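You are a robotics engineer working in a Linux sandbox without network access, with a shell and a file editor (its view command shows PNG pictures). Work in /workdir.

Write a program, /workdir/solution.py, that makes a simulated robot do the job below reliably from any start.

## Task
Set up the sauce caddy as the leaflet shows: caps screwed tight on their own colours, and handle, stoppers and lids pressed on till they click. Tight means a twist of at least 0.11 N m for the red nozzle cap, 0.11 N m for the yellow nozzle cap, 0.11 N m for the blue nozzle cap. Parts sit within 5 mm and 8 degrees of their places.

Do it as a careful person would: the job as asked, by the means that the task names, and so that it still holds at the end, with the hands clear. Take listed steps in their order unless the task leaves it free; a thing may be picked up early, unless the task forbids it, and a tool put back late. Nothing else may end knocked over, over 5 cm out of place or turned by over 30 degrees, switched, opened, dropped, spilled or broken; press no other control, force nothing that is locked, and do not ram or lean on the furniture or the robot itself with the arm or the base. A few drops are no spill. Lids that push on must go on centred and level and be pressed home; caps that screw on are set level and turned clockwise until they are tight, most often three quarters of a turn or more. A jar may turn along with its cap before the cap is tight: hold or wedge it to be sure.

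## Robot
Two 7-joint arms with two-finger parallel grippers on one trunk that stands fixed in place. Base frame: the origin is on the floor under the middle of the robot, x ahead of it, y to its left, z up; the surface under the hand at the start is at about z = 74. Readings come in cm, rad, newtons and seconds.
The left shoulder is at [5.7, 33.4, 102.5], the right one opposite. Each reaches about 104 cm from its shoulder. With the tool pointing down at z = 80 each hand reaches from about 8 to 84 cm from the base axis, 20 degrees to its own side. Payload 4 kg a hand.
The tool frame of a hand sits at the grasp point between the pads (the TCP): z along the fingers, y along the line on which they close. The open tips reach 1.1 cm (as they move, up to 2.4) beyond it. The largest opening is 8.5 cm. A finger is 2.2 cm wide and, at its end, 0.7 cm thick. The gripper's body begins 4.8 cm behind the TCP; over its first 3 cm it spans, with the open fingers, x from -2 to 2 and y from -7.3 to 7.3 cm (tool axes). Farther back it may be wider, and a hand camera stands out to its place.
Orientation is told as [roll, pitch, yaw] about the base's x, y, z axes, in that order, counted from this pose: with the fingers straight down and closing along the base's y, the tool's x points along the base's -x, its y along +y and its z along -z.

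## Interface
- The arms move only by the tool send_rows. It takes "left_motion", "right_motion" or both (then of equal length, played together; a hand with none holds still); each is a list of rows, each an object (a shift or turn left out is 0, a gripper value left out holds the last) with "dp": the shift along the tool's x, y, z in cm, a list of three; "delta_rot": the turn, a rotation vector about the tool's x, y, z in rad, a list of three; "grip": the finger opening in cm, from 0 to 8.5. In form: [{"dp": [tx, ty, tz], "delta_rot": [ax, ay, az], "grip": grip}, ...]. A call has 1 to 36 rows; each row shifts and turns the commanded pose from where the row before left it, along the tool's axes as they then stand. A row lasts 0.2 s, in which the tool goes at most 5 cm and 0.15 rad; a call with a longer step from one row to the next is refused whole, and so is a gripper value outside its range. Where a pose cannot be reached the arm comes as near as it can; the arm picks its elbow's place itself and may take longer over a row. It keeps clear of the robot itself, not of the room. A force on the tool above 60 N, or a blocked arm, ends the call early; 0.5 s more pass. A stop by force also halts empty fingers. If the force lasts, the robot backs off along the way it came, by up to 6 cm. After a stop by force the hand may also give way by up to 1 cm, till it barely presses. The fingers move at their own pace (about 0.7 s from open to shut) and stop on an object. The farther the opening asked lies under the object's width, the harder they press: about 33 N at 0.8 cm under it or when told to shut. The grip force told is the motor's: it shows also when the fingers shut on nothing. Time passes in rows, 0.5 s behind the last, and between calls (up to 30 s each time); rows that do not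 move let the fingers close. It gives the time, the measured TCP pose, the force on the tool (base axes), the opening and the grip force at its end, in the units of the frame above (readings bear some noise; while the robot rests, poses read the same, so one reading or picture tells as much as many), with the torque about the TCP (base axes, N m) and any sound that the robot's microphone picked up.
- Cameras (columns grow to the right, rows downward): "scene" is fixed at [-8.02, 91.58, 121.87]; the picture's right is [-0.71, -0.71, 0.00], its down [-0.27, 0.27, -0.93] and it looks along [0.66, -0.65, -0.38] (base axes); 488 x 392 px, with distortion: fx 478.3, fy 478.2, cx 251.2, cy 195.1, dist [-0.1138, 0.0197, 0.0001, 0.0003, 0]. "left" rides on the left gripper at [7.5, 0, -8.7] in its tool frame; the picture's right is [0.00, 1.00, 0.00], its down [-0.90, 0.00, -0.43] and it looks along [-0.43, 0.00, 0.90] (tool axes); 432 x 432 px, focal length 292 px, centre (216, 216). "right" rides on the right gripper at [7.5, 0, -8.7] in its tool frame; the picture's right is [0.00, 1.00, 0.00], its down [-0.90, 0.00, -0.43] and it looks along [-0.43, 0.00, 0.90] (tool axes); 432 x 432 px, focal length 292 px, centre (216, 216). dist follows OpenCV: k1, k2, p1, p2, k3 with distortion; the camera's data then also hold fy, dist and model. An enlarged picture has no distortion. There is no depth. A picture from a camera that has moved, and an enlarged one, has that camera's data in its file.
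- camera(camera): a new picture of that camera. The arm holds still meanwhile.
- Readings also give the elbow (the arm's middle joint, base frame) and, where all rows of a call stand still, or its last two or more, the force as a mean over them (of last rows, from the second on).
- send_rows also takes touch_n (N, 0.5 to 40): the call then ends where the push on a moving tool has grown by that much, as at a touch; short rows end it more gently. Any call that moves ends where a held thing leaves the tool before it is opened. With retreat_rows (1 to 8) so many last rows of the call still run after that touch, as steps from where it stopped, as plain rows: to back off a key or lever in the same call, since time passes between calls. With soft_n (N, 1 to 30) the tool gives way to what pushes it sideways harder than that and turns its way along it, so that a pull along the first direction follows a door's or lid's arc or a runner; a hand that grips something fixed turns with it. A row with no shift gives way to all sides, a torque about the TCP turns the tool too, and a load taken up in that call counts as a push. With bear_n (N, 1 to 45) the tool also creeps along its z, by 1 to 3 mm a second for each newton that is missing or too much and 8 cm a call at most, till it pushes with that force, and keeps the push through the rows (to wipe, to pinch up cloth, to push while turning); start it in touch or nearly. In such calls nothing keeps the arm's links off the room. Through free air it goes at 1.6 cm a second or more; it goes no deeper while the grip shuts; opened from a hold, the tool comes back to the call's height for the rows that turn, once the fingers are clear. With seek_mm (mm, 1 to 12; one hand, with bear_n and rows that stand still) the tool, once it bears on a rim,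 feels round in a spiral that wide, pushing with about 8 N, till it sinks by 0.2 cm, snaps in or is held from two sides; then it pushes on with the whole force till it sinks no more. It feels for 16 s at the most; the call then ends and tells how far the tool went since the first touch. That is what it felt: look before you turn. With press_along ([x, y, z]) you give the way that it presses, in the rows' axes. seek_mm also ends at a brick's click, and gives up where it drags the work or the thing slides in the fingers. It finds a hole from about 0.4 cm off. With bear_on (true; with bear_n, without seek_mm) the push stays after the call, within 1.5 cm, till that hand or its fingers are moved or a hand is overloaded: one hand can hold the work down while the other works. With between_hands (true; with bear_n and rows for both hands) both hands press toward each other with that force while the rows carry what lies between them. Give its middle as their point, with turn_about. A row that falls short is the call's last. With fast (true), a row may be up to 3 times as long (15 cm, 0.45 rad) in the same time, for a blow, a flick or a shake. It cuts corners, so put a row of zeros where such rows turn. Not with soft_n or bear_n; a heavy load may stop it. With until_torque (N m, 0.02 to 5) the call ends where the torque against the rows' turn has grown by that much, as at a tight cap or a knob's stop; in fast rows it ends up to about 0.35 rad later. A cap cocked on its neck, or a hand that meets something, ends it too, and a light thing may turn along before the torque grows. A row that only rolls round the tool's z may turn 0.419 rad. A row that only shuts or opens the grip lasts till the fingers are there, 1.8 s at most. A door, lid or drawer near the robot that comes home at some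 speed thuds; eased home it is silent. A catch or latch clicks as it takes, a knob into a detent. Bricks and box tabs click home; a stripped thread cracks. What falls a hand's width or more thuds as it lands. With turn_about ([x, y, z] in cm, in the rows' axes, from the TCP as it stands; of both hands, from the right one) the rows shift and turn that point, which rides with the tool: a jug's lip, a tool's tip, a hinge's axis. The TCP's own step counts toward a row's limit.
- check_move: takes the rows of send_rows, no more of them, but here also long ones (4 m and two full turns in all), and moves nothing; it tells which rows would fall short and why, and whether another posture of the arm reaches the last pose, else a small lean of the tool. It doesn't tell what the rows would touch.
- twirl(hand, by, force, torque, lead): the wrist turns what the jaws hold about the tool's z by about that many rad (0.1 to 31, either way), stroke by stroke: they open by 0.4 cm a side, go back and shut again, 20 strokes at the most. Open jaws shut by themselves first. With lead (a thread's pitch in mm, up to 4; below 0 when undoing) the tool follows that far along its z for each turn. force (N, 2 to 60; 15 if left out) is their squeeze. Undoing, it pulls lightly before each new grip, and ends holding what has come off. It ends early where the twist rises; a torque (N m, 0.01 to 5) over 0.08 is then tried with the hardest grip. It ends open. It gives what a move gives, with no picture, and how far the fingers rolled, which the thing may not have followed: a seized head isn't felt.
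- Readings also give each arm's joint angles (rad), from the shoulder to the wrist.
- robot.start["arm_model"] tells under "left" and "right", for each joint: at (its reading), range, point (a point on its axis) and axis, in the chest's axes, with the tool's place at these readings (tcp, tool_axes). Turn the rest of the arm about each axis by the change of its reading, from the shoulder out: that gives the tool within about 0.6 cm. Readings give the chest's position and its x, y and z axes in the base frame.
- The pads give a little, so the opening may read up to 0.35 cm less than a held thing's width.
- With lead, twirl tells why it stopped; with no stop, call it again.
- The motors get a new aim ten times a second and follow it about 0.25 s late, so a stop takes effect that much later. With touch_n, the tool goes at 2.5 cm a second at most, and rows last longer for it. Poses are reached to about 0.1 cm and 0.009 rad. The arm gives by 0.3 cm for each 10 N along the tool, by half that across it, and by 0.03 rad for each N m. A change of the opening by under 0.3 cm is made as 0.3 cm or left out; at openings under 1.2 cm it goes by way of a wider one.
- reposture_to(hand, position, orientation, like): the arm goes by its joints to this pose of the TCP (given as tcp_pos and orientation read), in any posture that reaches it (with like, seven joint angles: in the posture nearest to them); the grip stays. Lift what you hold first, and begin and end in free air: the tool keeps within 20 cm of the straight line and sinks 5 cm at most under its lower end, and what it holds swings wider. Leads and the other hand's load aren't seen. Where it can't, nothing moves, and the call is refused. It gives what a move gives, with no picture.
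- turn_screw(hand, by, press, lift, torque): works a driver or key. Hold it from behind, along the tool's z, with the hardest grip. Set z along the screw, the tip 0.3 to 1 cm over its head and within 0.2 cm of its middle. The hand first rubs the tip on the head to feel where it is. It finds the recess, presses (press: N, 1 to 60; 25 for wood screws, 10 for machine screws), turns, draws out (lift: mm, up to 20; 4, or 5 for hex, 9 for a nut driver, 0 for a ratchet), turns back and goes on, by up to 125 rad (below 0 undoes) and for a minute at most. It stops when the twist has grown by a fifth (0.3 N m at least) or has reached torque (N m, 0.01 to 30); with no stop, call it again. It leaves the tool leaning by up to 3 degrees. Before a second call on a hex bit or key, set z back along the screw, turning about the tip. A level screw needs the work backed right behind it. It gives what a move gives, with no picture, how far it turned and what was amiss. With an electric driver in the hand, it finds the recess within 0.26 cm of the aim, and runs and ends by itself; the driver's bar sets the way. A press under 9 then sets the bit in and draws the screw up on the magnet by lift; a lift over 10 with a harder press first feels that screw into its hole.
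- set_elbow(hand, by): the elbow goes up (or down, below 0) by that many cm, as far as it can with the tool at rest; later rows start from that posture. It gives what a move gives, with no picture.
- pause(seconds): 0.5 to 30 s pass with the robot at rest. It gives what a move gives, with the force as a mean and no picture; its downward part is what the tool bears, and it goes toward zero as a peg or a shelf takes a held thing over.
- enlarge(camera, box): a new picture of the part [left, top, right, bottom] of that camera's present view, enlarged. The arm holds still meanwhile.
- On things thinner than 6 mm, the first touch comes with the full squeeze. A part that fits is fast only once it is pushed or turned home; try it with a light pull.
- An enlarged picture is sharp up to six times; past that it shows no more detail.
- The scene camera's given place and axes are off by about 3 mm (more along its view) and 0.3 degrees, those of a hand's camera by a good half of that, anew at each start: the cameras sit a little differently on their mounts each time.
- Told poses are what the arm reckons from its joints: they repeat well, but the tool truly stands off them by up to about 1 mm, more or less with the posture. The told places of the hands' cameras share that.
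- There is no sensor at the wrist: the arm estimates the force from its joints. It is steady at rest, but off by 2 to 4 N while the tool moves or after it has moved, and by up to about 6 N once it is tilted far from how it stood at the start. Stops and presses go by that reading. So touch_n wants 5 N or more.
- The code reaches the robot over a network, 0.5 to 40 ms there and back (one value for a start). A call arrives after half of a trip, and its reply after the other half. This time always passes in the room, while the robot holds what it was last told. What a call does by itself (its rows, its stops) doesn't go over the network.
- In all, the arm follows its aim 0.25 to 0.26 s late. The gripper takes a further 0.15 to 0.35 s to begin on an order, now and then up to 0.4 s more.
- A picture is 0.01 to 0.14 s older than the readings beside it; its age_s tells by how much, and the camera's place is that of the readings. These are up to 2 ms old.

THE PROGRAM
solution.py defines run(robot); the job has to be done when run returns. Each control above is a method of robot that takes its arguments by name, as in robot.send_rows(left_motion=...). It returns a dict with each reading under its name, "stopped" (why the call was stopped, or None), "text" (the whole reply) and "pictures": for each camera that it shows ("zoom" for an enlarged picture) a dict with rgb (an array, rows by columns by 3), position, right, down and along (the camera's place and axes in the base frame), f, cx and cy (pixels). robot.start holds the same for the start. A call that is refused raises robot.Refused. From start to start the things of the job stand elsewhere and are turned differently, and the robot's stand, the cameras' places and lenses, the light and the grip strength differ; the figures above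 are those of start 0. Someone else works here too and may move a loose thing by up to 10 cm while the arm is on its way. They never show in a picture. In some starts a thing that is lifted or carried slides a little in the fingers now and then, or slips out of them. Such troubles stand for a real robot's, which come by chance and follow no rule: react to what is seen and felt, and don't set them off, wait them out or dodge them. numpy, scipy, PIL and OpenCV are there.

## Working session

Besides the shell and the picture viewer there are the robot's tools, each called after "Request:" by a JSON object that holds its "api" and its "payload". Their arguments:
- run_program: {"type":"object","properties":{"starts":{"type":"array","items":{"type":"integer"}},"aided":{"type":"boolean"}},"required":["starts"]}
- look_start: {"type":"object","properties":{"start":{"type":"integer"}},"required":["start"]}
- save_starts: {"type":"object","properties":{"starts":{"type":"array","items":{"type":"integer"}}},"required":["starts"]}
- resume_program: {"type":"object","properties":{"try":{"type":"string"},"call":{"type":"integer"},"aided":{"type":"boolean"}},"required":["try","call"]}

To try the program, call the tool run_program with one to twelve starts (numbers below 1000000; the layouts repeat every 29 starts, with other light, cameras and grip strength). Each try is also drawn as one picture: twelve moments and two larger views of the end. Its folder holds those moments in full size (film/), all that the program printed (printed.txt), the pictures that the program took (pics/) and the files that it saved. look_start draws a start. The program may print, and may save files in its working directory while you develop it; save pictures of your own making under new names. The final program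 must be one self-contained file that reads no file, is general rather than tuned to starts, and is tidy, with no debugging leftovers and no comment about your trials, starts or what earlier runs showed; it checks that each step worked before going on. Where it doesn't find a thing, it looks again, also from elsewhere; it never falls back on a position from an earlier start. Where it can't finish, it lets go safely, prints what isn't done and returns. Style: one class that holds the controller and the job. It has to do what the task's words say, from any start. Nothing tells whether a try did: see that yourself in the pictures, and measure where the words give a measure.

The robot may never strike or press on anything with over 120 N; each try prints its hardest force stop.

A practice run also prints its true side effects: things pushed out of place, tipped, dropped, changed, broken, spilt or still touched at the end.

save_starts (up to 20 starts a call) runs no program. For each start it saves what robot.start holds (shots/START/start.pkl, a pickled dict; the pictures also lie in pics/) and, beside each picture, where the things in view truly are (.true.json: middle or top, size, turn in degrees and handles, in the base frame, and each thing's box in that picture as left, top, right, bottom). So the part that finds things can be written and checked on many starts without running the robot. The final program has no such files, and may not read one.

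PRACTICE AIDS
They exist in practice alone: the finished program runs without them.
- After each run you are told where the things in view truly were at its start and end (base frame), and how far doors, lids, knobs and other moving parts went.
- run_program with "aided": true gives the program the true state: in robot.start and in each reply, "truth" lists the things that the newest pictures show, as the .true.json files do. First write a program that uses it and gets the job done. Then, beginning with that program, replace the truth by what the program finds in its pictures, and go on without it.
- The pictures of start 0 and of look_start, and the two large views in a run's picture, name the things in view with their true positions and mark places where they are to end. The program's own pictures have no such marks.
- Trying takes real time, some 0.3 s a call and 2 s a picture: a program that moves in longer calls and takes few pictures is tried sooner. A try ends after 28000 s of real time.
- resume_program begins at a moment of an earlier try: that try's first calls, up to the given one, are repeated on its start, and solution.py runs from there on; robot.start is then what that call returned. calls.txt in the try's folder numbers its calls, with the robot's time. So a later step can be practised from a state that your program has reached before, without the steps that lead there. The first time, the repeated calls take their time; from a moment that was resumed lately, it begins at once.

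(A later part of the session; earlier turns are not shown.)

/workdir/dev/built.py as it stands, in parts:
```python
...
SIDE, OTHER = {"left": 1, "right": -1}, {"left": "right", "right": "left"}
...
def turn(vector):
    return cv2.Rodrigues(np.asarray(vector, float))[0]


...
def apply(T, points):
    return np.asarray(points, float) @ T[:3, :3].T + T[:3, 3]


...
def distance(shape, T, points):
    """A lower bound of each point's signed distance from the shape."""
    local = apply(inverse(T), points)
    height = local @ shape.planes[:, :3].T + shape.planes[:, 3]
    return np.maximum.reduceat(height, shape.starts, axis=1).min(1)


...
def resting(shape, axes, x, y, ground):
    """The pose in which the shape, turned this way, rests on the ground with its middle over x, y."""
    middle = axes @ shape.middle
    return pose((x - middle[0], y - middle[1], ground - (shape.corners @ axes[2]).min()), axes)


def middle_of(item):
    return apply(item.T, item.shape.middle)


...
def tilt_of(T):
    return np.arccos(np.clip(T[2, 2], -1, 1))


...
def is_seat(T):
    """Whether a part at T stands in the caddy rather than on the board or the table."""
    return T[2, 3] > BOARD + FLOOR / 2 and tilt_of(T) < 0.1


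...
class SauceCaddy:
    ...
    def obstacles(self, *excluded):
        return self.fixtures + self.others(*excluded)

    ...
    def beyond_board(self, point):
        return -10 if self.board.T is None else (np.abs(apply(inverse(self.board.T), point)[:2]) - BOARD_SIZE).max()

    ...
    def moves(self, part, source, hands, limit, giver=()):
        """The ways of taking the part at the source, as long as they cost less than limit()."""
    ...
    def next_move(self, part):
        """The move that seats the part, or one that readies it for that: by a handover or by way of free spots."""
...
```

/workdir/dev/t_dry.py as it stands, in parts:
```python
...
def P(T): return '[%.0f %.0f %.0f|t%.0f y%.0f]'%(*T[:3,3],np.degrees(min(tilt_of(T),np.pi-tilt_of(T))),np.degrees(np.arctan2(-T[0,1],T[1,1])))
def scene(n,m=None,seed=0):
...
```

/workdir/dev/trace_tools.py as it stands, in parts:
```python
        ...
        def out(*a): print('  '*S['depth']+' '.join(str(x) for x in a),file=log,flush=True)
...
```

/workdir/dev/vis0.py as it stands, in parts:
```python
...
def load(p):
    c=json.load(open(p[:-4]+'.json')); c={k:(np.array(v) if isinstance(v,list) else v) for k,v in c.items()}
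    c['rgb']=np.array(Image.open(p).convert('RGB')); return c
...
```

```bash
cd /workdir/dev; cat build.py; cat tail.py; cat trace_tools.py; cat t_lying.py; cat rep.py; ls ../runs
```

```text
import sys,os
D='/workdir/dev/'
def source(): return ''.join(open(D+f).read() for f in ('core.py','parts.py','kin.py','head.py','arm.py','see.py','plan.py','job.py') if os.path.exists(D+f))
if __name__=='__main__':
    s=source(); open(D+'built.py','w').write(s)
    if len(sys.argv)>1: open('/workdir/solution.py','w').write(s+(open(D+sys.argv[1]).read() if sys.argv[1]!='final' else ''))
    print(len(s.split('\n')),'lines')


import sys
sys.path.insert(0, '/workdir/dev')
import trace_tools
run = trace_tools.traced(globals())
"""dev only: wraps the solution with logging"""
import time,pickle,functools,traceback,os,json,numpy as np
NAMES={'peanut bottle':'peanut sauce bottle','chilli bottle':'chilli sauce bottle','soy bottle':'sweet soy sauce bottle','handle':'black carrying handle','shaker':'steel pepper shaker','green jar':'green topping jar','pink jar':'pink topping jar','green lid':'green jar lid'}
for c in('red','yellow','blue'): NAMES[c+' cap']=c+' nozzle cap'; NAMES[c+' stopper']=c+' tip stopper'
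def traced(G):
    def run(robot):
        C=G['SauceCaddy']; log=open('log.txt','w'); t0=time.time(); S=dict(depth=0,truth={},calls=0,pics=0,c=None)
        opt=json.load(open('/workdir/dev/opt.json')) if os.path.exists('/workdir/dev/opt.json') else {}
        def out(*a): print('  '*S['depth']+' '.join(str(x) for x in a),file=log,flush=True)
        def P(T): return '[%.2f %.2f %.2f|t%.0f y%.0f]'%(*T[:3,3],np.degrees(min(G['tilt_of'](T),np.pi-G['tilt_of'](T))),np.degrees(np.arctan2(-T[0,1],T[1,1])))
        def err(p):
            if p.T is None: return 'NONE'
            ts=[t for t in S['truth'] if t['name']==NAMES.get(p.name) or ('divider' in p.name and 'divider' in t['name'])]
            if not ts: return ''
            m=G['middle_of'](p); t=min(ts,key=lambda t:np.linalg.norm(m-t['centre'])); d=m-t['centre']
            return 'err %.2f,%.2f,%.2f t%.0f/%s'%(*d,np.degrees(G['tilt_of'](p.T)),t['tilt'])
        def F(x):
            if isinstance(x,np.ndarray) and x.shape==(4,4): return P(x)
            if hasattr(x,'name'): return x.name
            if hasattr(x,'image'): return 'view'
            if hasattr(x,'__dict__'): return '{'+' '.join(f'{k}={F(v)}' for k,v in vars(x).items())+'}'
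            if isinstance(x,(float,np.floating)): return '%.2f'%x
            if isinstance(x,np.ndarray): return str(x.round(2).tolist())
            if isinstance(x,(list,tuple)): return '('+','.join(F(v) for v in x[:3])+')' if len(x)<4 else f'<{len(x)}>'
            return str(x)[:90]
        class R:
            start=robot.start; Refused=robot.Refused
            def __getattr__(s,n):
                def f(**k):
                    S['calls']+=1
                    r=getattr(robot,n)(**k)
                    if 'truth' in r and n=='camera': S['truth']=r['truth']
                    if n in('camera','enlarge'): out(f"#{S['calls']} {n}"); return r
                    if n=='check_move':
                        if 'every row is in' not in r['text']: out(f"#{S['calls']} CHECK",r['text'][:300].replace('\n',' '))
                        return r
                    h=k.get('hand') or ('left' if 'left_motion' in k else 'right' if 'right_motion' in k else None)
                    extra=[l for l in r['text'].split('\n') if not l.startswith(('time_s','left_','right_','chest','left joints','right joints','ran all'))]
                    o={a:b for a,b in k.items() if not a.endswith('motion') and a not in('hand','like','press_along','position','orientation')}
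                    if h:
                        T=G['pose'](r[h+'_tcp_pos'],G['Rotation'].from_euler('xyz',r[h+'_orientation']).as_matrix()*(-1,1,-1))
                        out(f"#{S['calls']} {n[:5]} {h[0]} n{len(k.get(h+'_motion',[]))} {o or ''} t{r['time_s']:.0f} {P(T)} w{r[h+'_gripper_width']} F{r[h+'_force']} q3,5,6,7={[round(r[h+'_joint angles'][i],1) for i in(2,4,5,6)]}",' '.join(extra)[:400 if n=='twirl' else 100].replace('the force on the tool changed by as much as was asked; the commanded pose','TOUCH'))
                    else: out(f"#{S['calls']} {n} M",r['left_torque'],r['right_torque'],' '.join(extra)[:100])
                    return r
                return f
        def things(): return {t.name:{k:getattr(t,k) for k in('T','mounted','fast','holds')} for t in(c.board,c.leaflet,c.tray,*c.parts)}
        def wrap(n,quiet=False):
            f=getattr(C,n)
            @functools.wraps(f)
            def g(self,*a,**k):
                t=time.time(); a0=a
                if not quiet: out(f'> {n}',*[F(x) for x in a],f'@{t-t0:.0f}s')
                if n in('refit','refit_load') and len(a)==2 and not S.get('inref'):
                    v=a[1]; rec=dict(kind=n,arg=a[0] if n=='refit_load' else a[0].name,call=S['calls'],truth=S['truth'],things=things(),fixtures=[(i,T) for i,(_,T) in enumerate(self.fixtures)],state={k:x for k,x in self.state.items() if k.startswith(('left','right'))},
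                        held={h:l and {**vars(l),'part':l.part.name} for h,l in self.held.items()},view=dict(hand=v.hand,told=v.told,T=v.T,f=v.f,centre=v.centre,size=v.size),white=self.white,
                        png=G['cv2'].imencode('.png',(v.image*self.white).round().clip(0,255).astype(np.uint8))[1])
                    with open('fits.pkl','ab') as fh: pickle.dump(rec,fh)
                S['depth']+=1
                try: r=f(self,*a,**k)
                except Exception as e:
                    S['depth']-=1; out(f'! {n}',repr(e)[:300]); raise
                S['depth']-=1
                if n in('refit','refit_load'):
                    a=(a[0],a[1]); p=self.root(a[0]) if n=='refit' else self.held[a[0]].part
                    out(f'= {n} {p.name} {r is None or r} m{self.match(p,p.T,list(a0[1:])):.2f} {P(p.T)} {err(p)}', P(self.held[a[0]].local) if n=='refit_load' else '')
                    if opt.get('draw'):
                        import dv; v=a[1]; v.rgb=(v.image*self.white).clip(0,255).astype(np.uint8); dv.Image.fromarray(dv.draw(v,[(e.shape,e.T) for e in self.stack(p)[:1 if p is self.tray else 9]],1.5)).save(f"fit{S['calls']:04d}_{n}.jpg")
                elif n=='seek': out(f'= seek {a[0].name} q{a[0].quality:.2f}',F(r),f'{time.time()-t:.1f}s')
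                elif quiet or r is not None: out(f'= {n}',F(r),f'{time.time()-t:.1f}s')
                return r
            setattr(C,n,g)
        for n in 'survey relocate pick place release bring press start_thread tighten twist_test screw recover persist reposture take_over inspect put_down identify check_hanging withdraw'.split():
            if hasattr(C,n): wrap(n)
        for n in 'refit refit_load next_move best_press best_stroke seek'.split(): wrap(n,True)
        ins=C.inspect; lr=C.look_round
        def look_round(self,item):
            S['round']=lr(self,item); S['nr']=S.get('nr',0)+1
            pickle.dump(dict(item=item.name,things=things(),truth=S['truth'],views=[dict(hand=v.hand,told=v.told,T=v.T,f=v.f,centre=v.centre,size=v.size,image=(v.image*100).round().astype(np.uint8),hands=[(None,T) for _,T in v.hands]) for v in S['round']]),open(f"round{S['calls']:04d}.pkl",'wb'))
            return list(S['round'])
        def inspect(self):
            ins(self); out('INSPECT',*[f"{p.name}:{self.match(p,p.T,S['round']):.2f}" for p in self.known(self.leaflet)])
        C.inspect=inspect; C.look_round=look_round
        ov=C.overview
        def overview(self,views,scatter):
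            ov(self,views,scatter)
            if not S.get('saved'):
                S['saved']=1; pickle.dump([(v.hand,v.told,(v.image*100).round().astype(np.uint8)) for v in views],open('views.pkl','wb'))
        C.overview=overview
        c=C(R())
        rc=C.recover
        def recover(self,*a):
            S['rec']=S.get('rec',0)+1
            if S['rec']>opt.get('setbacks',99): raise SystemExit
            return rc(self,*a)
        C.recover=recover
        def save(tag):
            st={k:getattr(c,k) for k in('mount_error','parked','snaps')}; st['things']={t.name:{k:getattr(t,k) for k in('T','mounted','fast','holds')} for t in(c.board,c.leaflet,c.tray,*c.parts)}
            st['fixtures']=c.fixtures; st['call']=S['calls']; pickle.dump(st,open(f'state_{tag}.pkl','wb'))
        ps=C.persist
        def persist(self,part):
            save(part.name.replace(' ','_')); out(f"STATE {part.name} after call {S['calls']}")
            if opt.get('until')==part.name: raise SystemExit
            r=ps(self,part)
            if not G['is_done'](part): raise SystemExit
        C.persist=persist
        if opt.get('resume'):
            st=pickle.load(open(opt['resume'],'rb')); C.survey=lambda self:None
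            for k in('mount_error','parked','snaps','fixtures'): setattr(c,k,st[k])
            for t in(c.board,c.leaflet,c.tray,*c.parts): vars(t).update({k:v for k,v in st['things'][t.name].items() if k!='holds'})
            S['calls']=st['call']
        if opt.get('exp'):
            ns=dict(G); ns['out']=out; exec(open('/workdir/dev/'+opt['exp']).read(),ns); c.run=lambda:ns['exp'](c)
        try: c.run()
        except SystemExit: pass
        except Exception: out(traceback.format_exc()); print(traceback.format_exc()[-600:])
        out('END',time.time()-t0,c.state['time_s']); print('real %.0f s, robot %.0f s, calls %d'%(time.time()-t0,c.state['time_s'],S['calls']))
    return run
"""planner on randomly turned lying parts: t_lying.py SEED COUNT KINDS"""
from t_dry import *
rng=np.random.default_rng(int(sys.argv[1])); kinds=sys.argv[3].split(',')
cases=[(n,k) for n in range(20) for k,v in truth(n).items() if v['tilt']>45 and any(w in k for w in kinds)]
for i in range(int(sys.argv[2])):
    n,k=cases[rng.integers(len(cases))]; m=int(rng.integers(20)); seed=int(rng.integers(1000)); c=scene(n,m,seed); out=[]; t=time.time()
    for p in c.parts:
        if NAMES.get(p.name)==k: break
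        p.T=p.base.T@p.seat; p.mounted=True
    src=P(p.T)
    for j in range(4):
        try: mv=c.next_move(p)
        except RuntimeError: out.append('FAIL'); break
        kind='HAND' if mv.goal is None else 'seat' if is_seat(mv.goal) else 'stage'
        out.append(f'{kind} {mv.hand[0]} {mv.tilt:.1f} c{mv.cost:.1f}')
        if kind!='stage': break
        p.T=mv.goal
    print(f'{n}:{m}:{seed}',p.name,src,*out,'%.0fs'%(time.time()-t),flush=True)
"""short report of run logs"""
import sys,re
for d in sys.argv[1:]:
    L=open(d+'/log.txt').read().split('\n'); print('==',d,L[-2][:60]); call=0; part=''; tw=[]; times=[]
    for l in L:
        s=l.strip(); m=re.match(r'#(\d+)',s)
        if m: call=int(m[1])
        m=re.match(r'STATE (.*) after',s)
        if m: part=m[1]
        m=re.match(r'= refit\w* (.*?) (True|False) m(\S+) .*?\] ?(?:err (\S+) t(\d+)/(\d+))?',s)
        why=None
        if m:
            e=[abs(float(x)) for x in m[4].split(',')] if m[4] else [0,0,0]
            if m[2]=='False' or not float(m[3])>0.55 or max(e[:2])>0.22 or e[2]>0.35 or m[5] and abs(int(m[5])-int(m[6]))>4: why=1
        if s.startswith(('!','> relocate','> recover','> reposture','> put_down')) or 'CHECK' in s and 'CHECK' not in prev or 'seek_mm' in s or 'left the tool' in s or 'thud' in s or 'crack' in s or 'pace' in s: why=1
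        if 'touch_n\': 10' in s and 'stopped' in s: why=1
        if s.startswith('= twist_test'): tw.append(s.split()[2])
        if 'fingers rolled' in s: tw.append(s[s.index('fingers rolled')+16:][:70].replace('strokes: ','/').replace('stopped: the twist at the wrist rose to the torque asked for','ok'))
        if s.startswith('= next_move') and (float(re.search(r'cost=(\S+?)[ }]',s)[1])>3.5 or 'goal=None' in s): why=1
        if why: print(f'{call} [{part}]',re.sub(r' q3,5,6,7=\[.*?\]','',s)[:230])
        prev=s
    print('twist',tw)
    print('snaps',[(re.match(r'#(\d+)',l.strip())[1],(re.search(r"bear_n': (\d+)",l) or [0,'-'])[1]) for l in L if 'snap' in l and l.strip().startswith('#')])
002_start0
003_start0
004_start0
005_start0
006_start0
007_start0
008_start0
009_start0
010_start0
011_start0
012_start1
013_start1
013_start14
013_start15
013_start18
013_start3
013_start7
014_start2
015_start2
015_start4
016_start0
016_start1
016_start10
016_start14
016_start6
016_start7
017_start14
```

```bash
cd /workdir/dev; echo '{"draw":1,"setbacks":4}' > opt.json; python3 build.py tail.py; cat t_dry.py; cat layouts.py; cat > /tmp/q.py <<'E'
import sys; sys.argv=['x']
sys.path.insert(0,'/workdir/dev')
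from t_dry import *
for n in range(20):
    c=scene(n,n,0) if True else None
    for p in c.parts:
        if p.T is not None and (tilt_of(p.T)>0.1 or 'stopper' in p.name and abs(c.beyond_board(middle_of(p)))<4):
            print(n,p.name,'tilt %.0f'%np.degrees(tilt_of(p.T)),'beyond %.1f'%c.beyond_board(middle_of(p)),(inverse(c.board.T)@p.T)[:3,2].round(2),apply(inverse(c.board.T),middle_of(p)).round(1))
E
OMP_NUM_THREADS=1 python3 /tmp/q.py
```

```text
1689 lines
"""planner dry run on true layouts: t_dry.py LAYOUT[:STATION[:SEED]] ...; prints costly or failed steps"""
import sys,time,pickle,warnings; sys.path.insert(0,'/workdir/dev'); warnings.simplefilter('ignore')
from built import *
from layouts import truth
from trace_tools import NAMES
import dv
def P(T): return '[%.0f %.0f %.0f|t%.0f y%.0f]'%(*T[:3,3],np.degrees(min(tilt_of(T),np.pi-tilt_of(T))),np.degrees(np.arctan2(-T[0,1],T[1,1])))
def scene(n,m=None,seed=0):
    rng=np.random.default_rng(seed); S0=dv.station(n); S=dv.station(n if m is None else m); M=S@inverse(S0); t=truth(n)
    c=SauceCaddy(Record(start=pickle.load(open(f'/workdir/shots/{n}/start.pkl','rb'))))
    c.board.T=S@pose((-7,26.5,74)); c.tray.T=S@pose((-5,26.5,BOARD)); c.leaflet.T=S@pose((13.5,26.5,74.5),turn(Y*np.pi/6))
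    divs=[v for k,v in t.items() if 'divider' in k]
    for p in c.parts:
        v=divs.pop() if 'divider' in p.name else t.get(NAMES[p.name]) if p.name in NAMES else None
        if v is None: continue
        xy=apply(M,v['centre']); axes=S[:3,:3]
        if v['tilt']>45: axes=turn(Z*rng.uniform(0,7))@turn(Y*np.pi/2)
        elif v['tilt']>8: axes=(c.edge_lean(p,xy) or [np.eye(3)])[0]
        p.T=c.settled(p,resting(p.shape,axes,*xy[:2],BOARD))
    c.fixtures=[(STAND,c.leaflet.T),(NEIGHBOURS,c.board.T)]+[(CLIPS[p.shape is HANDLE],p.T) for p in c.parts[:3]]
    for p in c.parts:
        if p.T is None: p.T=c.free_spots(p)[-1]
    return c
def dry(c,tag,thr=4):
    out=[]; t0=time.time()
    def note(p,what,cost,extra=''):
        if not cost<thr: out.append(f'{p.name} {what} {cost:.1f} {extra}')
    for p in c.parts:
        for k in range(4):
            t=time.time(); src=P(p.T)
            try: m=c.next_move(p)
            except RuntimeError as e: out.append(f'FAIL {p.name} at {src} {time.time()-t:.0f}s'); break
            kind='HAND' if m.goal is None else 'seat' if is_seat(m.goal) else 'STAGE'+P(m.goal)
            note(p,kind,m.cost if kind[0]!='S' else m.cost+100,f'{m.hand[0]} {P(m.tool)} tilt{m.tilt:.1f} {time.time()-t:.0f}s')
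            if kind[0]!='S': break
            p.T=m.goal
        else: out.append('LOOP '+p.name)
        p.T=p.base.T@p.seat; p.mounted=True
        try:
            if p.fastening=='screw':
                m=c.best_stroke(p); note(p,'stroke',m.cost,f'arc {m.arc:.1f}'); b=p.base; m2=c.best_move(b,b.T); note(p,'lift',m2.cost if m2 else np.inf); p.T=raised(p.T,-.48)
                if m2:
                    h=OTHER[m2.hand]; side=grasp(b,SIDE_HOLDS[0],-np.pi/2); off=meeting(h); st=off@inverse(side)
                    note(p,'meet',strain(h,off)+min(strain(m2.hand,st@s@inverse(m2.local)) for s in spins()))
                    g=c.gaps(c.body(4.96,b,inverse(side)),off,c.obstacles(*c.stack(b))).min()
                    if g<1.2: out.append(f'{p.name} meeting gap {g:.1f}')
                    m3=c.best_move(b,st,hands=[m2.hand],giver=[(gripper(5.0).whole,off)]); note(p,'back',m3.cost if m3 else np.inf)
            if p.fastening=='press': m=c.best_press(p); note(p,'press',m.cost,P(m.tool))
        except RuntimeError as e: out.append(f'FAIL {e}')
    print(tag,'%.0fs'%(time.time()-t0),' | '.join(out),flush=True)
if __name__=='__main__':
    for a in sys.argv[1:]: dry(scene(*map(int,a.split(':'))),a)
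import json,glob,numpy as np
def truth(n):
    T={}
    for c in ('scene','left','right'):
        for t in json.load(open(f'/workdir/shots/{n}/pics/000_{c}.true.json'))['things']:
            k=t['name']
            if 'divider' in k:
                if k in T and np.hypot(*(np.array(T[k]['centre'])-t['centre'])[:2])>1: k+=' 2'
            T[k]=t
    return T
0 peanut bottle tilt 90 beyond 8.0 [-0.45 -0.89  0.  ] [11.4 50.   2.5]
0 red cap tilt 17 beyond 1.1 [-0.29 -0.    0.96] [-16.6   4.6   2.5]
0 yellow stopper tilt 0 beyond -1.4 [0. 0. 1.] [ 1.2 40.6  1.8]
0 blue stopper tilt 0 beyond -1.2 [0. 0. 1.] [14.3 29.8  1.8]
0 green lid tilt 17 beyond 0.7 [ 0.   -0.29  0.96] [-11.5 -42.7   1.5]
1 blue cap tilt 17 beyond 1.3 [-0.29  0.    0.96] [-16.8  20.9   2.5]
1 yellow stopper tilt 90 beyond 0.8 [-0.48 -0.88  0.  ] [16.3 42.6  0.8]
1 red stopper tilt 0 beyond -3.6 [0. 0. 1.] [11.9 -2.7  1.8]
1 blue stopper tilt 90 beyond 0.8 [-0.07  1.    0.  ] [16.3 35.8  0.8]
1 shaker tilt 90 beyond 7.3 [1.   0.04 0.  ] [ -3.3 -49.3   2.3]
2 blue cap tilt 17 beyond 1.1 [-0.29 -0.    0.96] [-16.6  35.1   2.5]
2 blue stopper tilt 0 beyond 1.6 [0. 0. 1.] [-12.5  43.6   1. ]
3 peanut bottle tilt 90 beyond 10.1 [-0.49 -0.87  0.  ] [25.6 26.7  2.5]
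3 chilli bottle tilt 90 beyond 9.3 [-0.06  1.    0.  ] [-1.4 51.3  2.5]
3 red cap tilt 17 beyond 0.7 [-0.29  0.    0.96] [-16.2  19.4   2.5]
3 red stopper tilt 0 beyond -3.8 [0. 0. 1.] [11.7  3.4  1.8]
4 green lid tilt 17 beyond 0.5 [-0.   -0.29  0.96] [  5.5 -42.5   1.5]
5 peanut bottle tilt 90 beyond 9.3 [-0.23 -0.97  0.  ] [24.8 36.   2.5]
5 yellow stopper tilt 0 beyond 1.2 [0. 0. 1.] [-16.7  37.7   1. ]
5 blue stopper tilt 0 beyond -1.5 [0. 0. 1.] [ 5.3 40.5  1.8]
6 chilli bottle tilt 90 beyond 9.8 [-0.22 -0.98  0.  ] [25.3 29.4  2.5]
6 red cap tilt 17 beyond 0.7 [-0.29 -0.    0.96] [-16.2  14.    2.5]
6 blue cap tilt 17 beyond 1.4 [-0.29 -0.    0.96] [-16.9   5.8   2.5]
6 yellow stopper tilt 0 beyond -1.8 [0. 0. 1.] [-13.3  40.2   1.8]
6 red stopper tilt 0 beyond -3.1 [0. 0. 1.] [12.4  7.1  1.8]
6 blue stopper tilt 0 beyond -0.6 [0. 0. 1.] [ 7.4 41.4  1.8]
7 red cap tilt 17 beyond 1.5 [ 0.29 -0.    0.96] [17.  28.2  2.5]
7 blue cap tilt 17 beyond 0.8 [-0.29  0.    0.96] [-16.3   2.3   2.5]
7 red stopper tilt 0 beyond -3.4 [0. 0. 1.] [12.1 23.4  1.8]
7 blue stopper tilt 0 beyond -0.3 [0. 0. 1.] [-13.8  41.7   1.8]
7 pink jar tilt 90 beyond 4.4 [-0.32 -0.95  0.  ] [ -8.9 -46.4   2.4]
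7 green lid tilt 17 beyond 0.8 [-0.29 -0.    0.96] [-16.3 -24.2   1.5]
8 blue cap tilt 17 beyond 1.2 [0.   0.29 0.96] [-12.5  43.2   2.5]
8 yellow stopper tilt 0 beyond -0.6 [0. 0. 1.] [-14.9  23.6   1.8]
8 blue stopper tilt 90 beyond 2.4 [-0.13 -0.99  0.  ] [17.9 35.4  0.8]
9 red stopper tilt 0 beyond -1.3 [0. 0. 1.] [14.2  6.6  1.8]
9 blue stopper tilt 90 beyond 1.5 [-0.32 -0.95  0.  ] [ 5.5 43.5  0.8]
10 peanut bottle tilt 90 beyond 8.8 [-0.06 -1.    0.  ] [ 6.1 50.8  2.5]
10 red stopper tilt 0 beyond -3.0 [0. 0. 1.] [-12.5  12.2   1.8]
10 blue stopper tilt 0 beyond -0.4 [0. 0. 1.] [15.1 30.5  1.8]
10 shaker tilt 90 beyond 7.2 [-0.49  0.87  0.  ] [  0.5 -49.2   2.3]
11 peanut bottle tilt 90 beyond 8.5 [-0.48 -0.88  0.  ] [24.  34.1  2.5]
11 blue cap tilt 17 beyond 1.8 [0.   0.29 0.96] [12.8 43.8  2.5]
11 yellow stopper tilt 0 beyond -1.0 [0. 0. 1.] [ 2.2 41.   1.8]
11 green lid tilt 17 beyond 1.2 [-0.29  0.    0.96] [-16.7  -4.4   1.5]
12 blue cap tilt 17 beyond 0.8 [0.29 0.   0.96] [16.3 36.2  2.5]
12 yellow stopper tilt 0 beyond -1.9 [0. 0. 1.] [-13.6  40.1   1.8]
12 green lid tilt 17 beyond 1.6 [-0.29 -0.    0.96] [-17.1 -27.5   1.5]
13 red cap tilt 17 beyond 1.5 [-0.    0.29  0.96] [-11.4  43.5   2.5]
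13 blue cap tilt 17 beyond 1.5 [-0.29 -0.    0.96] [-17.   12.4   2.5]
13 green lid tilt 17 beyond 0.6 [-0.29  0.    0.96] [-16.1  -4.1   1.5]
14 blue cap tilt 17 beyond 1.2 [0.29 0.   0.96] [16.7 34.   2.5]
14 yellow stopper tilt 0 beyond -0.6 [0. 0. 1.] [-12.6  41.4   1.8]
15 peanut bottle tilt 90 beyond 9.6 [-0.13 -0.99  0.  ] [25.1 27.4  2.5]
15 blue cap tilt 17 beyond 1.1 [-0.29  0.    0.96] [-16.6   9.4   2.5]
15 green lid tilt 17 beyond 1.1 [-0.29  0.    0.96] [-16.6 -20.4   1.5]
16 red cap tilt 17 beyond 1.9 [-0.    0.29  0.96] [-6.3 43.9  2.5]
16 blue stopper tilt 0 beyond -0.9 [0. 0. 1.] [-14.6  40.2   1.8]
17 red cap tilt 17 beyond 1.1 [0.   0.29 0.96] [-5.7 43.1  2.5]
17 pink jar tilt 90 beyond 4.6 [-0.32 -0.95  0.  ] [ -1.1 -46.6   2.4]
18 blue stopper tilt 0 beyond 1.3 [0. 0. 1.] [-16.8  34.4   1. ]
18 shaker tilt 90 beyond 7.4 [-0.08 -1.    0.  ] [-10.2 -49.4   2.3]
19 yellow stopper tilt 0 beyond -2.2 [0. 0. 1.] [-13.3  23.9   1.8]
19 red stopper tilt 0 beyond -3.9 [0. 0. 1.] [-11.6  -4.4   1.8]
19 blue stopper tilt 0 beyond -0.7 [0. 0. 1.] [-14.8  13.1   1.8]
```

```bash
cd /workdir; python3 - <<'E'
import pickle,sys,numpy as np
sys.path.insert(0,'dev')
from built import *
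st=pickle.load(open('runs/016_start1/state_yellow_stopper.pkl','rb'))['things']
B=st['board']['T']
for k in('yellow stopper','blue stopper'):
    L=inverse(B)@st[k]['T']; print(k,apply(L,(0,0,1)).round(2),L[:3,2].round(2))
E
grep -n "next_move\|STATE" runs/016_start1/log.txt | cut -c1-250 | sed -n 18,32p
```

```text
yellow stopper [16.5  42.55  0.82] [0.53 0.85 0.  ]
blue stopper [16.49 35.8   0.82] [ 1.   -0.01  0.  ]
495:    = next_move {hand=right width=3.78 tilt=-0.35 tool=[30.99 30.94 77.36|t16 y148] local=[0.39 0.00 2.87|t20 y0] cost=1.97 goal=[58.16 10.70 86.35|t0 y75]} 0.9s
612:STATE yellow stopper after call 513
615:    = next_move {hand=left width=1.65 tilt=-1.05 tool=[58.09 61.74 76.86|t30 y72] local=[1.13 0.00 3.00|t60 y0] cost=4.67 goal=[56.91 16.44 88.61|t0 y35]} 1.1s
654:STATE red stopper after call 548
657:    = next_move {hand=left width=1.65 tilt=-0.17 tool=[64.58 15.58 77.70|t10 y-134] local=[0.18 0.00 2.91|t10 y0] cost=1.26 goal=[55.33 22.05 88.61|t0 y115]} 1.2s
696:STATE blue stopper after call 583
699:    = next_move {hand=left width=1.65 tilt=1.30 tool=[60.27 54.03 76.84|t16 y-167] local=[-1.40 0.00 2.49|t74 y-0] cost=5.62 goal=[58.33 10.77 88.61|t0 y135]} 7.3s
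740:STATE shaker after call 620
743:    = next_move {hand=right width=4.56 tilt=-1.57 tool=[61.13 -34.70 77.07|t0 y-76] local=[5.70 0.00 0.79|t90 y0] cost=2.36 goal=None} 3.0s
792:STATE green jar after call 664
795:    = next_move {hand=right width=4.36 tilt=-0.17 tool=[37.68 18.73 82.87|t10 y124] local=[1.08 0.00 8.01|t10 y0] cost=2.32 goal=[49.47 20.51 75.25|t0 y15]} 3.5s
827:STATE pink jar after call 692
830:    = next_move {hand=left width=4.36 tilt=0 tool=[41.94 -3.84 82.72|t0 y8] local=[-0.00 0.00 7.92|t0 y0] cost=1.85 goal=[52.42 9.14 75.26|t0 y15]} 3.1s
858:STATE green lid after call 716
861:    = next_move {hand=right width=5.04 tilt=-0.17 tool=[46.60 -18.58 77.36|t10 y-89] local=[0.17 0.00 2.57|t10 y0] cost=2.83 goal=[49.53 20.54 80.95|t0 y175]} 1.3s
```

```bash
cd /workdir/dev; cat > t_stop.py <<'E'
"""planner on stoppers that fell off the board's edge: t_stop.py SEED COUNT"""
from t_dry import *
def case(seed):
    rng=np.random.default_rng(seed)
    while 1:
        n=int(rng.integers(20)); c=scene(n,n,seed); k=rng.choice(['yellow','red','blue'])+' stopper'
        for p in c.parts:
            if p.name==k: break
            p.T=p.base.T@p.seat; p.mounted=True
        e=rng.integers(3); b=rng.choice([1.0,1.5,2.4]); a=rng.uniform(-1,1)*(b-1)*0.7
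        x,y,yaw=[(15.5+b,rng.uniform(0,42),0),(-15.5-b,rng.uniform(0,42),np.pi),(rng.uniform(-15,15),42+b,np.pi/2)][e]
        p.T=c.board.T@resting(p.shape,turn(Z*(yaw+a))@turn(Y*np.pi/2),x,y,0)
        if min(distance(s,T,apply(p.T,p.skin)).min() for s,T in c.obstacles(p))>3: return c,p,f'L{n} edge{e} b{b} ({x:.0f},{y:.0f})'
if __name__=='__main__':
  for seed in range(int(sys.argv[1]),int(sys.argv[1])+int(sys.argv[2])):
    c,p,tag=case(seed); src=P(p.T); out=[]; t=time.time()
    for j in range(4):
        try: mv=c.next_move(p)
        except RuntimeError: out.append('FAIL picks=%d'%len(list(c.moves(p,p.T,SIDE,lambda:25)))); break
        kind='HAND' if mv.goal is None else 'seat' if is_seat(mv.goal) else 'stage t%.0f'%np.degrees(tilt_of(mv.goal))
        out.append(f'{kind} {mv.hand[0]} {mv.tilt:.1f} c{mv.cost:.1f}')
        if kind[:5]!='stage': break
        p.T=mv.goal
    print(seed,tag,p.name,src,*out,'%.0fs'%(time.time()-t),flush=True)
E
export OMP_NUM_THREADS=1; (timeout 550 python3 t_stop.py 0 14 > /tmp/a.txt &  timeout 550 python3 t_stop.py 14 14 > /tmp/b.txt; wait); cat /tmp/a.txt /tmp/b.txt
```

```text
0 L17 edge1 b1.0 (-16,34) red stopper [28 31 75|t90 y-176] seat r -0.8 c4.9 1s
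1 L9 edge2 b2.4 (-2,44) red stopper [51 34 75|t90 y54] seat l -0.8 c3.9 1s
2 L19 edge2 b1.0 (-10,43) yellow stopper [40 35 75|t90 y87] seat l -0.8 c4.0 1s
3 L13 edge2 b1.0 (-6,43) blue stopper [42 32 75|t90 y91] seat l -0.8 c4.0 1s
4 L14 edge2 b1.5 (-4,44) blue stopper [56 41 75|t90 y118] seat l -0.8 c3.5 1s
5 L11 edge0 b1.0 (16,42) red stopper [64 39 75|t90 y14] seat l 1.3 c4.9 1s
6 L8 edge1 b1.5 (-17,41) red stopper [40 41 75|t90 y168] seat l -1.6 c6.7 10s
7 L18 edge2 b2.4 (11,44) red stopper [66 33 75|t90 y111] seat l -0.8 c3.3 1s
8 L14 edge0 b2.4 (18,33) yellow stopper [78 36 75|t90 y-11] stage t90 l 1.8 c7.7 seat r -1.1 c3.6 16s
9 L8 edge2 b1.0 (12,43) blue stopper [68 38 75|t90 y83] seat l -0.8 c3.6 1s
10 L14 edge2 b2.4 (7,44) red stopper [67 44 75|t90 y136] seat l -0.8 c3.5 1s
11 L2 edge2 b1.5 (13,44) yellow stopper [61 37 75|t90 y107] seat l -0.8 c3.4 1s
12 L19 edge1 b1.0 (-16,0) blue stopper [33 -6 75|t90 y177] seat r -1.6 c6.4 9s
13 L17 edge2 b2.4 (13,44) blue stopper [57 42 75|t90 y129] seat l -0.8 c3.8 1s
14 L3 edge1 b1.5 (-17,27) blue stopper [34 31 75|t90 y-157] seat r -1.1 c4.5 1s
15 L18 edge2 b2.4 (-11,44) blue stopper [44 37 75|t90 y63] seat l -0.8 c4.1 1s
16 L10 edge2 b1.5 (-14,44) red stopper [50 34 75|t90 y63] seat l -0.8 c3.8 1s
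17 L18 edge1 b1.5 (-17,11) red stopper [33 6 75|t90 y179] seat l -1.6 c6.2 9s
18 L11 edge2 b1.5 (7,44) red stopper [56 38 75|t90 y103] seat l -0.8 c3.5 1s
19 L11 edge1 b2.4 (-18,13) red stopper [39 3 75|t90 y169] seat r -1.3 c5.0 1s
20 L0 edge1 b2.4 (-18,27) yellow stopper [35 33 75|t90 y-146] seat r -1.1 c4.4 1s
21 L6 edge1 b1.5 (-17,26) blue stopper [29 22 75|t90 y-174] seat r -1.3 c5.4 8s
22 L15 edge1 b1.0 (-16,19) red stopper [43 4 75|t90 y173] seat r -1.3 c4.6 1s
23 L0 edge1 b1.5 (-17,27) blue stopper [36 33 75|t90 y177] stage t90 l -1.8 c7.7 seat l -1.1 c3.6 15s
24 L7 edge2 b1.5 (2,44) yellow stopper [42 42 75|t90 y97] seat l -0.8 c3.9 1s
25 L10 edge2 b1.0 (-9,43) yellow stopper [56 32 75|t90 y79] seat l -0.8 c3.5 1s
26 L17 edge1 b1.0 (-16,34) red stopper [28 31 75|t90 y-176] seat r -0.8 c4.9 1s
27 L14 edge2 b1.0 (-10,43) yellow stopper [50 40 75|t90 y99] seat l -0.8 c3.6 1s
```

Request:
{"api": "run_program", "payload": {"starts": [6,7,14,8,9,3], "aided": true}}

```text
start 6: the program ran to its end; ended at 1326 s after 793 calls; force stops 0; side effects: none; picture: runs/018_start6/film.png
truly, at the start (base frame, cm): short orange divider middle [55.6, -24.8, 76.8], turned -92.0 degrees; short orange divider middle [55.0, -39.8, 76.8], turned -92.0 degrees; chilli sauce bottle middle [70.0, 23.2, 76.3], turned 83.0 degrees; peanut sauce bottle middle [44.1, 28.8, 80.7], turned 157.0 degrees; sweet soy sauce bottle middle [54.3, 12.9, 80.7], turned 133.0 degrees; green topping jar middle [56.8, -10.0, 78.2], turned 41.0 degrees; pink topping jar middle [34.7, -44.4, 78.2], turned 177.0 degrees; steel pepper shaker middle [41.8, -38.2, 79.2], turned 68.0 degrees; black carrying handle middle [49.8, -32.0, 81.0], turned -92.0 degrees; red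 nozzle cap middle [28.0, 9.3, 76.6], turned 126.0 degrees; red tip stopper middle [56.4, 1.4, 75.8], turned -51.0 degrees; yellow nozzle cap middle [40.4, 10.7, 76.9], turned -18.0 degrees; yellow tip stopper middle [31.8, 35.4, 75.8], turned -94.0 degrees; blue nozzle cap middle [27.0, 1.1, 76.5], turned -86.0 degrees; blue tip stopper middle [52.6, 35.8, 75.8], turned -37.0 degrees; green jar lid middle [32.4, -35.6, 75.6], turned -172.0 degrees
truly, at the end (base frame, cm): short orange divider middle [45.9, -8.4, 77.2], turned 178.0 degrees; short orange divider middle [46.2, -2.3, 77.2], turned -2.0 degrees; chilli sauce bottle middle [49.3, 0.5, 81.1], turned -60.0 degrees; peanut sauce bottle middle [49.1, -5.6, 81.1], turned 159.0 degrees; sweet soy sauce bottle middle [48.8, -11.4, 81.1], turned -54.0 degrees; green topping jar middle [43.1, 0.9, 78.6], turned -135.0 degrees; pink topping jar middle [42.9, -11.2, 78.6], turned 103.0 degrees; steel pepper shaker middle [43.0, -5.4, 79.6], turned 41.0 degrees; black carrying handle middle [46.0, -5.3, 81.4], turned 88.0 degrees; red nozzle cap middle [49.3, 0.5, 88.0], turned 126.0 degrees; red tip stopper middle [49.3, 0.5, 89.7], turned -76.0 degrees; yellow nozzle cap middle [49.1, -5.6, 88.0], turned -16.0 degrees; yellow tip stopper middle [49.1, -5.6, 89.7], turned 74.0 degrees; blue nozzle cap middle [48.8, -11.4, 88.0], turned 33.0 degrees; blue tip stopper middle [48.8, -11.4, 89.7], turned 17.0 degrees; green jar lid middle [43.1, 0.9, 81.7], turned -24.0 degrees
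The caddy is set up.
real 1988 s, robot 1326 s, calls 793

start 7: the program ran to its end; ended at 333 s after 230 calls; force stops 0; side effects: none; picture: runs/018_start7/film.png
truly, at the start (base frame, cm): short orange divider middle [56.8, -19.0, 76.8], turned -86.0 degrees; short orange divider middle [57.8, -33.9, 76.8], turned -86.0 degrees; chilli sauce bottle middle [33.1, 38.6, 80.7], turned 174.0 degrees; peanut sauce bottle middle [26.2, 27.5, 80.7], turned 41.0 degrees; sweet soy sauce bottle middle [47.6, 17.7, 80.7], turned -15.0 degrees; green topping jar middle [44.4, -19.5, 78.2], turned -143.0 degrees; pink topping jar middle [37.3, -47.8, 76.4], turned 8.0 degrees; steel pepper shaker middle [43.9, -42.5, 79.2], turned 161.0 degrees; black carrying handle middle [51.8, -26.8, 81.0], turned -86.0 degrees; red nozzle cap middle [58.0, 28.5, 76.6], turned 176.0 degrees; red tip stopper middle [53.4, 23.3, 75.8], turned 26.0 degrees; yellow nozzle cap middle [54.5, 6.7, 76.9], turned 99.0 degrees; yellow tip stopper middle [35.3, 27.2, 75.8], turned 76.0 degrees; blue nozzle cap middle [26.5, 0.3, 76.7], turned 57.0 degrees; blue tip stopper middle [26.3, 39.8, 75.8], turned 108.0 degrees; green jar lid middle [28.4, -26.1, 75.4], turned 24.0 degrees
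truly, at the end (base frame, cm): short orange divider middle [56.8, -19.0, 76.8], turned -86.0 degrees; short orange divider middle [62.1, -33.6, 74.7], turned -86.0 degrees; chilli sauce bottle middle [33.1, 38.6, 80.7], turned 174.0 degrees; peanut sauce bottle middle [26.2, 27.5, 80.7], turned 41.0 degrees; sweet soy sauce bottle middle [47.6, 17.7, 80.7], turned -15.0 degrees; green topping jar middle [44.4, -19.5, 78.2], turned -143.0 degrees; pink topping jar middle [37.3, -47.8, 76.4], turned 8.0 degrees; steel pepper shaker middle [43.9, -42.5, 79.2], turned 161.0 degrees; black carrying handle middle [51.8, -26.8, 81.0], turned -86.0 degrees; red nozzle cap middle [58.0, 28.5, 76.6], turned 176.0 degrees; red tip stopper middle [53.4, 23.3, 75.8], turned 26.0 degrees; yellow tip stopper middle [35.3, 27.2, 75.8], turned 76.0 degrees; blue nozzle cap middle [26.5, 0.3, 76.7], turned 57.0 degrees; blue tip stopper middle [26.3, 39.8, 75.8], turned 108.0 degrees; green jar lid middle [28.4, -26.1, 75.4], turned 24.0 degrees; pink jar lid middle [31.3, -9.4, 75.6], turned 65.0 degrees
Setback: the left divider slipped out of the hand.
Setback: no grasp takes the left divider to its place.
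Setback: no grasp takes the left divider to its place.
Setback: no grasp takes the left divider to its place.
Setback: no grasp takes the left divider to its place.
real 313 s, robot 333 s, calls 230

start 14: the program ran to its end; ended at 1351 s after 765 calls; force stops 0; side effects: caddy red tip is still touched; picture: runs/018_start14/film.png
truly, at the start (base frame, cm): short orange divider middle [81.8, -16.8, 76.8], turned -81.0 degrees; short orange divider middle [84.0, -31.7, 76.8], turned -81.0 degrees; chilli sauce bottle middle [54.7, 23.0, 80.7], turned -168.0 degrees; peanut sauce bottle middle [66.9, 40.0, 80.7], turned 107.0 degrees; sweet soy sauce bottle middle [70.5, 14.7, 80.7], turned -118.0 degrees; green topping jar middle [65.7, -17.6, 78.2], turned 102.0 degrees; pink topping jar middle [67.9, -38.6, 78.2], turned -82.0 degrees; steel pepper shaker middle [54.1, -15.2, 79.2], turned -161.0 degrees; black carrying handle middle [77.5, -25.1, 81.0], turned -81.0 degrees; red nozzle cap middle [51.0, 9.3, 76.9], turned 153.0 degrees; red tip stopper middle [63.5, -12.2, 75.8], turned -180.0 degrees; yellow nozzle cap middle [59.5, 16.2, 76.9], turned 149.0 degrees; yellow tip stopper middle [47.5, 38.9, 75.8], turned 68.0 degrees; blue nozzle cap middle [77.6, 36.2, 76.6], turned 103.0 degrees; blue tip stopper middle [61.9, 34.3, 75.8], turned -134.0 degrees; green jar lid middle [58.9, -34.0, 75.6], turned -68.0 degrees
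truly, at the end (base frame, cm): short orange divider middle [69.0, -2.7, 77.2], turned -172.0 degrees; short orange divider middle [68.1, 3.2, 77.2], turned -172.0 degrees; chilli sauce bottle middle [70.6, 6.7, 81.1], turned 4.0 degrees; peanut sauce bottle middle [71.6, 0.8, 81.1], turned 134.0 degrees; sweet soy sauce bottle middle [72.7, -5.2, 81.1], turned 99.0 degrees; green topping jar middle [65.7, -17.6, 78.2], turned 102.0 degrees; pink topping jar middle [67.9, -38.6, 78.2], turned -82.0 degrees; steel pepper shaker middle [54.1, -15.2, 79.2], turned -161.0 degrees; black carrying handle middle [68.6, 0.3, 81.4], turned 98.0 degrees; red nozzle cap middle [70.7, 6.7, 88.0], turned 136.0 degrees; red tip stopper middle [70.4, 6.8, 91.1], turned 171.0 degrees; yellow nozzle cap middle [71.6, 0.8, 88.0], turned 72.0 degrees; yellow tip stopper middle [71.6, 0.8, 89.7], turned -104.0 degrees; blue nozzle cap middle [72.7, -5.2, 88.0], turned 175.0 degrees; blue tip stopper middle [61.9, 34.3, 75.8], turned -134.0 degrees; green jar lid middle [58.9, -34.0, 75.6], turned -68.0 degrees
Setback: the left divider slipped out of the hand.
Setback: the soy bottle slipped out of the hand.
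Setback: the red stopper slipped out of the hand.
Setback: no grasp takes the red stopper to its place.
Setback: the red stopper does not go into its place.
real 2093 s, robot 1351 s, calls 765

start 8: the program ran to its end; ended at 1315 s after 799 calls; force stops 0; side effects: none; picture: runs/018_start8/film.png
truly, at the start (base frame, cm): short orange divider middle [60.5, -22.5, 76.8], turned -97.0 degrees; short orange divider middle [58.6, -37.4, 76.8], turned -97.0 degrees; chilli sauce bottle middle [67.3, 25.2, 80.7], turned -128.0 degrees; peanut sauce bottle middle [61.8, 37.1, 80.7], turned 18.0 degrees; sweet soy sauce bottle middle [62.8, -4.7, 80.7], turned -20.0 degrees; green topping jar middle [40.0, 9.3, 78.2], turned 105.0 degrees; pink topping jar middle [52.7, -42.6, 78.2], turned 174.0 degrees; steel pepper shaker middle [37.7, -33.9, 79.2], turned -21.0 degrees; black carrying handle middle [54.1, -29.2, 81.0], turned -97.0 degrees; red nozzle cap middle [52.3, 37.5, 76.9], turned -11.0 degrees; red tip stopper middle [54.5, 12.3, 75.8], turned 110.0 degrees; yellow nozzle cap middle [39.8, -5.9, 76.9], turned -5.0 degrees; yellow tip stopper middle [38.5, 23.2, 75.8], turned 155.0 degrees; blue nozzle cap middle [43.2, 42.4, 76.6], turned 44.0 degrees; blue tip stopper middle [72.5, 30.9, 74.8], turned 76.0 degrees; green jar lid middle [34.8, -24.4, 75.6], turned -77.0 degrees
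truly, at the end (base frame, cm): short orange divider middle [52.2, -5.4, 77.2], turned 173.0 degrees; short orange divider middle [53.0, 0.6, 77.2], turned -7.0 degrees; chilli sauce bottle middle [56.3, 3.1, 81.1], turned 165.0 degrees; peanut sauce bottle middle [55.6, -2.8, 81.1], turned 67.0 degrees; sweet soy sauce bottle middle [54.8, -8.7, 81.1], turned 121.0 degrees; green topping jar middle [50.3, 4.0, 78.6], turned -123.0 degrees; pink topping jar middle [48.8, -7.9, 78.6], turned -62.0 degrees; steel pepper shaker middle [49.5, -2.1, 79.6], turned 41.0 degrees; black carrying handle middle [52.6, -2.4, 81.4], turned -97.0 degrees; red nozzle cap middle [56.3, 3.1, 88.0], turned -54.0 degrees; red tip stopper middle [56.3, 3.1, 89.7], turned 143.0 degrees; yellow nozzle cap middle [55.6, -2.8, 88.0], turned -66.0 degrees; yellow tip stopper middle [55.6, -2.8, 89.7], turned -137.0 degrees; blue nozzle cap middle [54.8, -8.7, 88.0], turned -31.0 degrees; blue tip stopper middle [54.8, -8.7, 89.7], turned 167.0 degrees; green jar lid middle [50.3, 4.0, 81.7], turned 32.0 degrees
The caddy is set up.
real 1987 s, robot 1315 s, calls 799

start 9: the program ran to its end; ended at 1381 s after 858 calls; force stops 0; side effects: none; picture: runs/018_start9/film.png
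truly, at the start (base frame, cm): short orange divider middle [71.3, -27.2, 76.8], turned -86.0 degrees; short orange divider middle [72.3, -42.1, 76.8], turned -86.0 degrees; chilli sauce bottle middle [63.4, 17.2, 80.7], turned 153.0 degrees; peanut sauce bottle middle [42.9, 21.8, 80.7], turned -28.0 degrees; sweet soy sauce bottle middle [51.0, 4.5, 80.7], turned -171.0 degrees; green topping jar middle [53.6, -29.2, 78.2], turned 19.0 degrees; pink topping jar middle [45.5, -45.4, 78.2], turned -171.0 degrees; steel pepper shaker middle [60.3, -48.5, 79.2], turned -178.0 degrees; black carrying handle middle [66.3, -35.0, 81.0], turned -86.0 degrees; red nozzle cap middle [42.6, 14.0, 76.9], turned -166.0 degrees; red tip stopper middle [71.2, -1.5, 75.8], turned -47.0 degrees; yellow nozzle cap middle [44.2, -10.4, 76.9], turned 69.0 degrees; yellow tip stopper middle [43.8, 27.6, 75.8], turned 4.0 degrees; blue nozzle cap middle [42.9, 6.3, 76.9], turned 76.0 degrees; blue tip stopper middle [59.9, 34.7, 74.8], turned -176.0 degrees; green jar lid middle [44.4, -37.3, 75.6], turned 165.0 degrees
truly, at the end (base frame, cm): short orange divider middle [60.1, -11.8, 77.2], turned 3.0 degrees; short orange divider middle [59.7, -5.9, 77.2], turned 4.0 degrees; chilli sauce bottle middle [62.7, -2.8, 81.1], turned 105.0 degrees; peanut sauce bottle middle [63.0, -8.7, 81.1], turned 38.0 degrees; sweet soy sauce bottle middle [63.2, -14.6, 81.1], turned 79.0 degrees; green topping jar middle [56.6, -2.9, 78.6], turned 31.0 degrees; pink topping jar middle [57.5, -15.1, 78.6], turned -43.0 degrees; steel pepper shaker middle [56.8, -9.0, 79.6], turned -61.0 degrees; black carrying handle middle [59.9, -8.9, 81.4], turned -87.0 degrees; yellow nozzle cap middle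 [63.0, -8.7, 88.0], turned -153.0 degrees; blue nozzle cap middle [63.2, -14.6, 88.0], turned 67.0 degrees; blue tip stopper middle [63.2, -14.6, 89.7], turned 87.0 degrees; green jar lid middle [56.6, -2.9, 81.8], turned -127.0 degrees; pink jar lid middle [57.5, -15.1, 81.7], turned 109.0 degrees; chicken dumpling pack middle [50.3, -76.1, 76.0], turned -83.0 degrees
Setback: the peanut bottle slipped out of the hand.
The caddy is set up.
real 2001 s, robot 1381 s, calls 858

start 3: the program ran to its end; ended at 1416 s after 846 calls; force stops 0; side effects: none; picture: runs/018_start3/film.png
truly, at the start (base frame, cm): short orange divider middle [73.1, -6.1, 76.8], turned -75.0 degrees; short orange divider middle [76.9, -20.6, 76.8], turned -75.0 degrees; chilli sauce bottle middle [41.3, 58.3, 76.4], turned -165.0 degrees; peanut sauce bottle middle [73.8, 41.5, 76.4], turned 100.0 degrees; sweet soy sauce bottle middle [60.7, 25.2, 80.7], turned 34.0 degrees; green topping jar middle [47.0, 4.3, 78.2], turned -119.0 degrees; pink topping jar middle [65.3, -18.5, 78.2], turned 21.0 degrees; steel pepper shaker middle [66.9, -27.2, 79.2], turned 95.0 degrees; black carrying handle middle [69.6, -14.7, 81.0], turned -75.0 degrees; red nozzle cap middle [35.3, 23.6, 76.7], turned -116.0 degrees; red tip stopper middle [66.4, 15.4, 75.8], turned -173.0 degrees; yellow nozzle cap middle [45.5, 12.7, 76.9], turned 153.0 degrees; yellow tip stopper middle [40.2, 42.9, 75.8], turned 73.0 degrees; blue nozzle cap middle [44.9, 32.3, 76.9], turned -117.0 degrees; blue tip stopper middle [52.9, 38.1, 75.8], turned -166.0 degrees; green jar lid middle [57.5, -18.1, 75.6], turned 108.0 degrees
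truly, at the end (base frame, cm): short orange divider middle [59.0, 6.8, 77.2], turned 14.0 degrees; short orange divider middle [57.6, 12.5, 77.2], turned 14.0 degrees; chilli sauce bottle middle [59.7, 16.1, 81.1], turned 55.0 degrees; peanut sauce bottle middle [61.1, 10.4, 81.1], turned 115.0 degrees; sweet soy sauce bottle middle [62.7, 4.7, 81.1], turned -82.0 degrees; green topping jar middle [53.9, 14.8, 78.6], turned -74.0 degrees; pink topping jar middle [56.8, 2.9, 78.6], turned 96.0 degrees; steel pepper shaker middle [55.4, 8.8, 79.6], turned 92.0 degrees; black carrying handle middle [58.3, 9.6, 81.4], turned -76.0 degrees; red nozzle cap middle [59.7, 16.1, 88.0], turned 128.0 degrees; red tip stopper middle [59.7, 16.1, 89.7], turned 162.0 degrees; yellow nozzle cap middle [61.1, 10.4, 88.0], turned -77.0 degrees; yellow tip stopper middle [61.1, 10.4, 89.7], turned -79.0 degrees; blue nozzle cap middle [62.7, 4.7, 88.0], turned -58.0 degrees; blue tip stopper middle [62.7, 4.7, 89.7], turned 56.0 degrees; green jar lid middle [53.9, 14.8, 81.7], turned -115.0 degrees
Setback: the fingers missed the pink lid.
The caddy is set up.
real 2061 s, robot 1416 s, calls 846
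```

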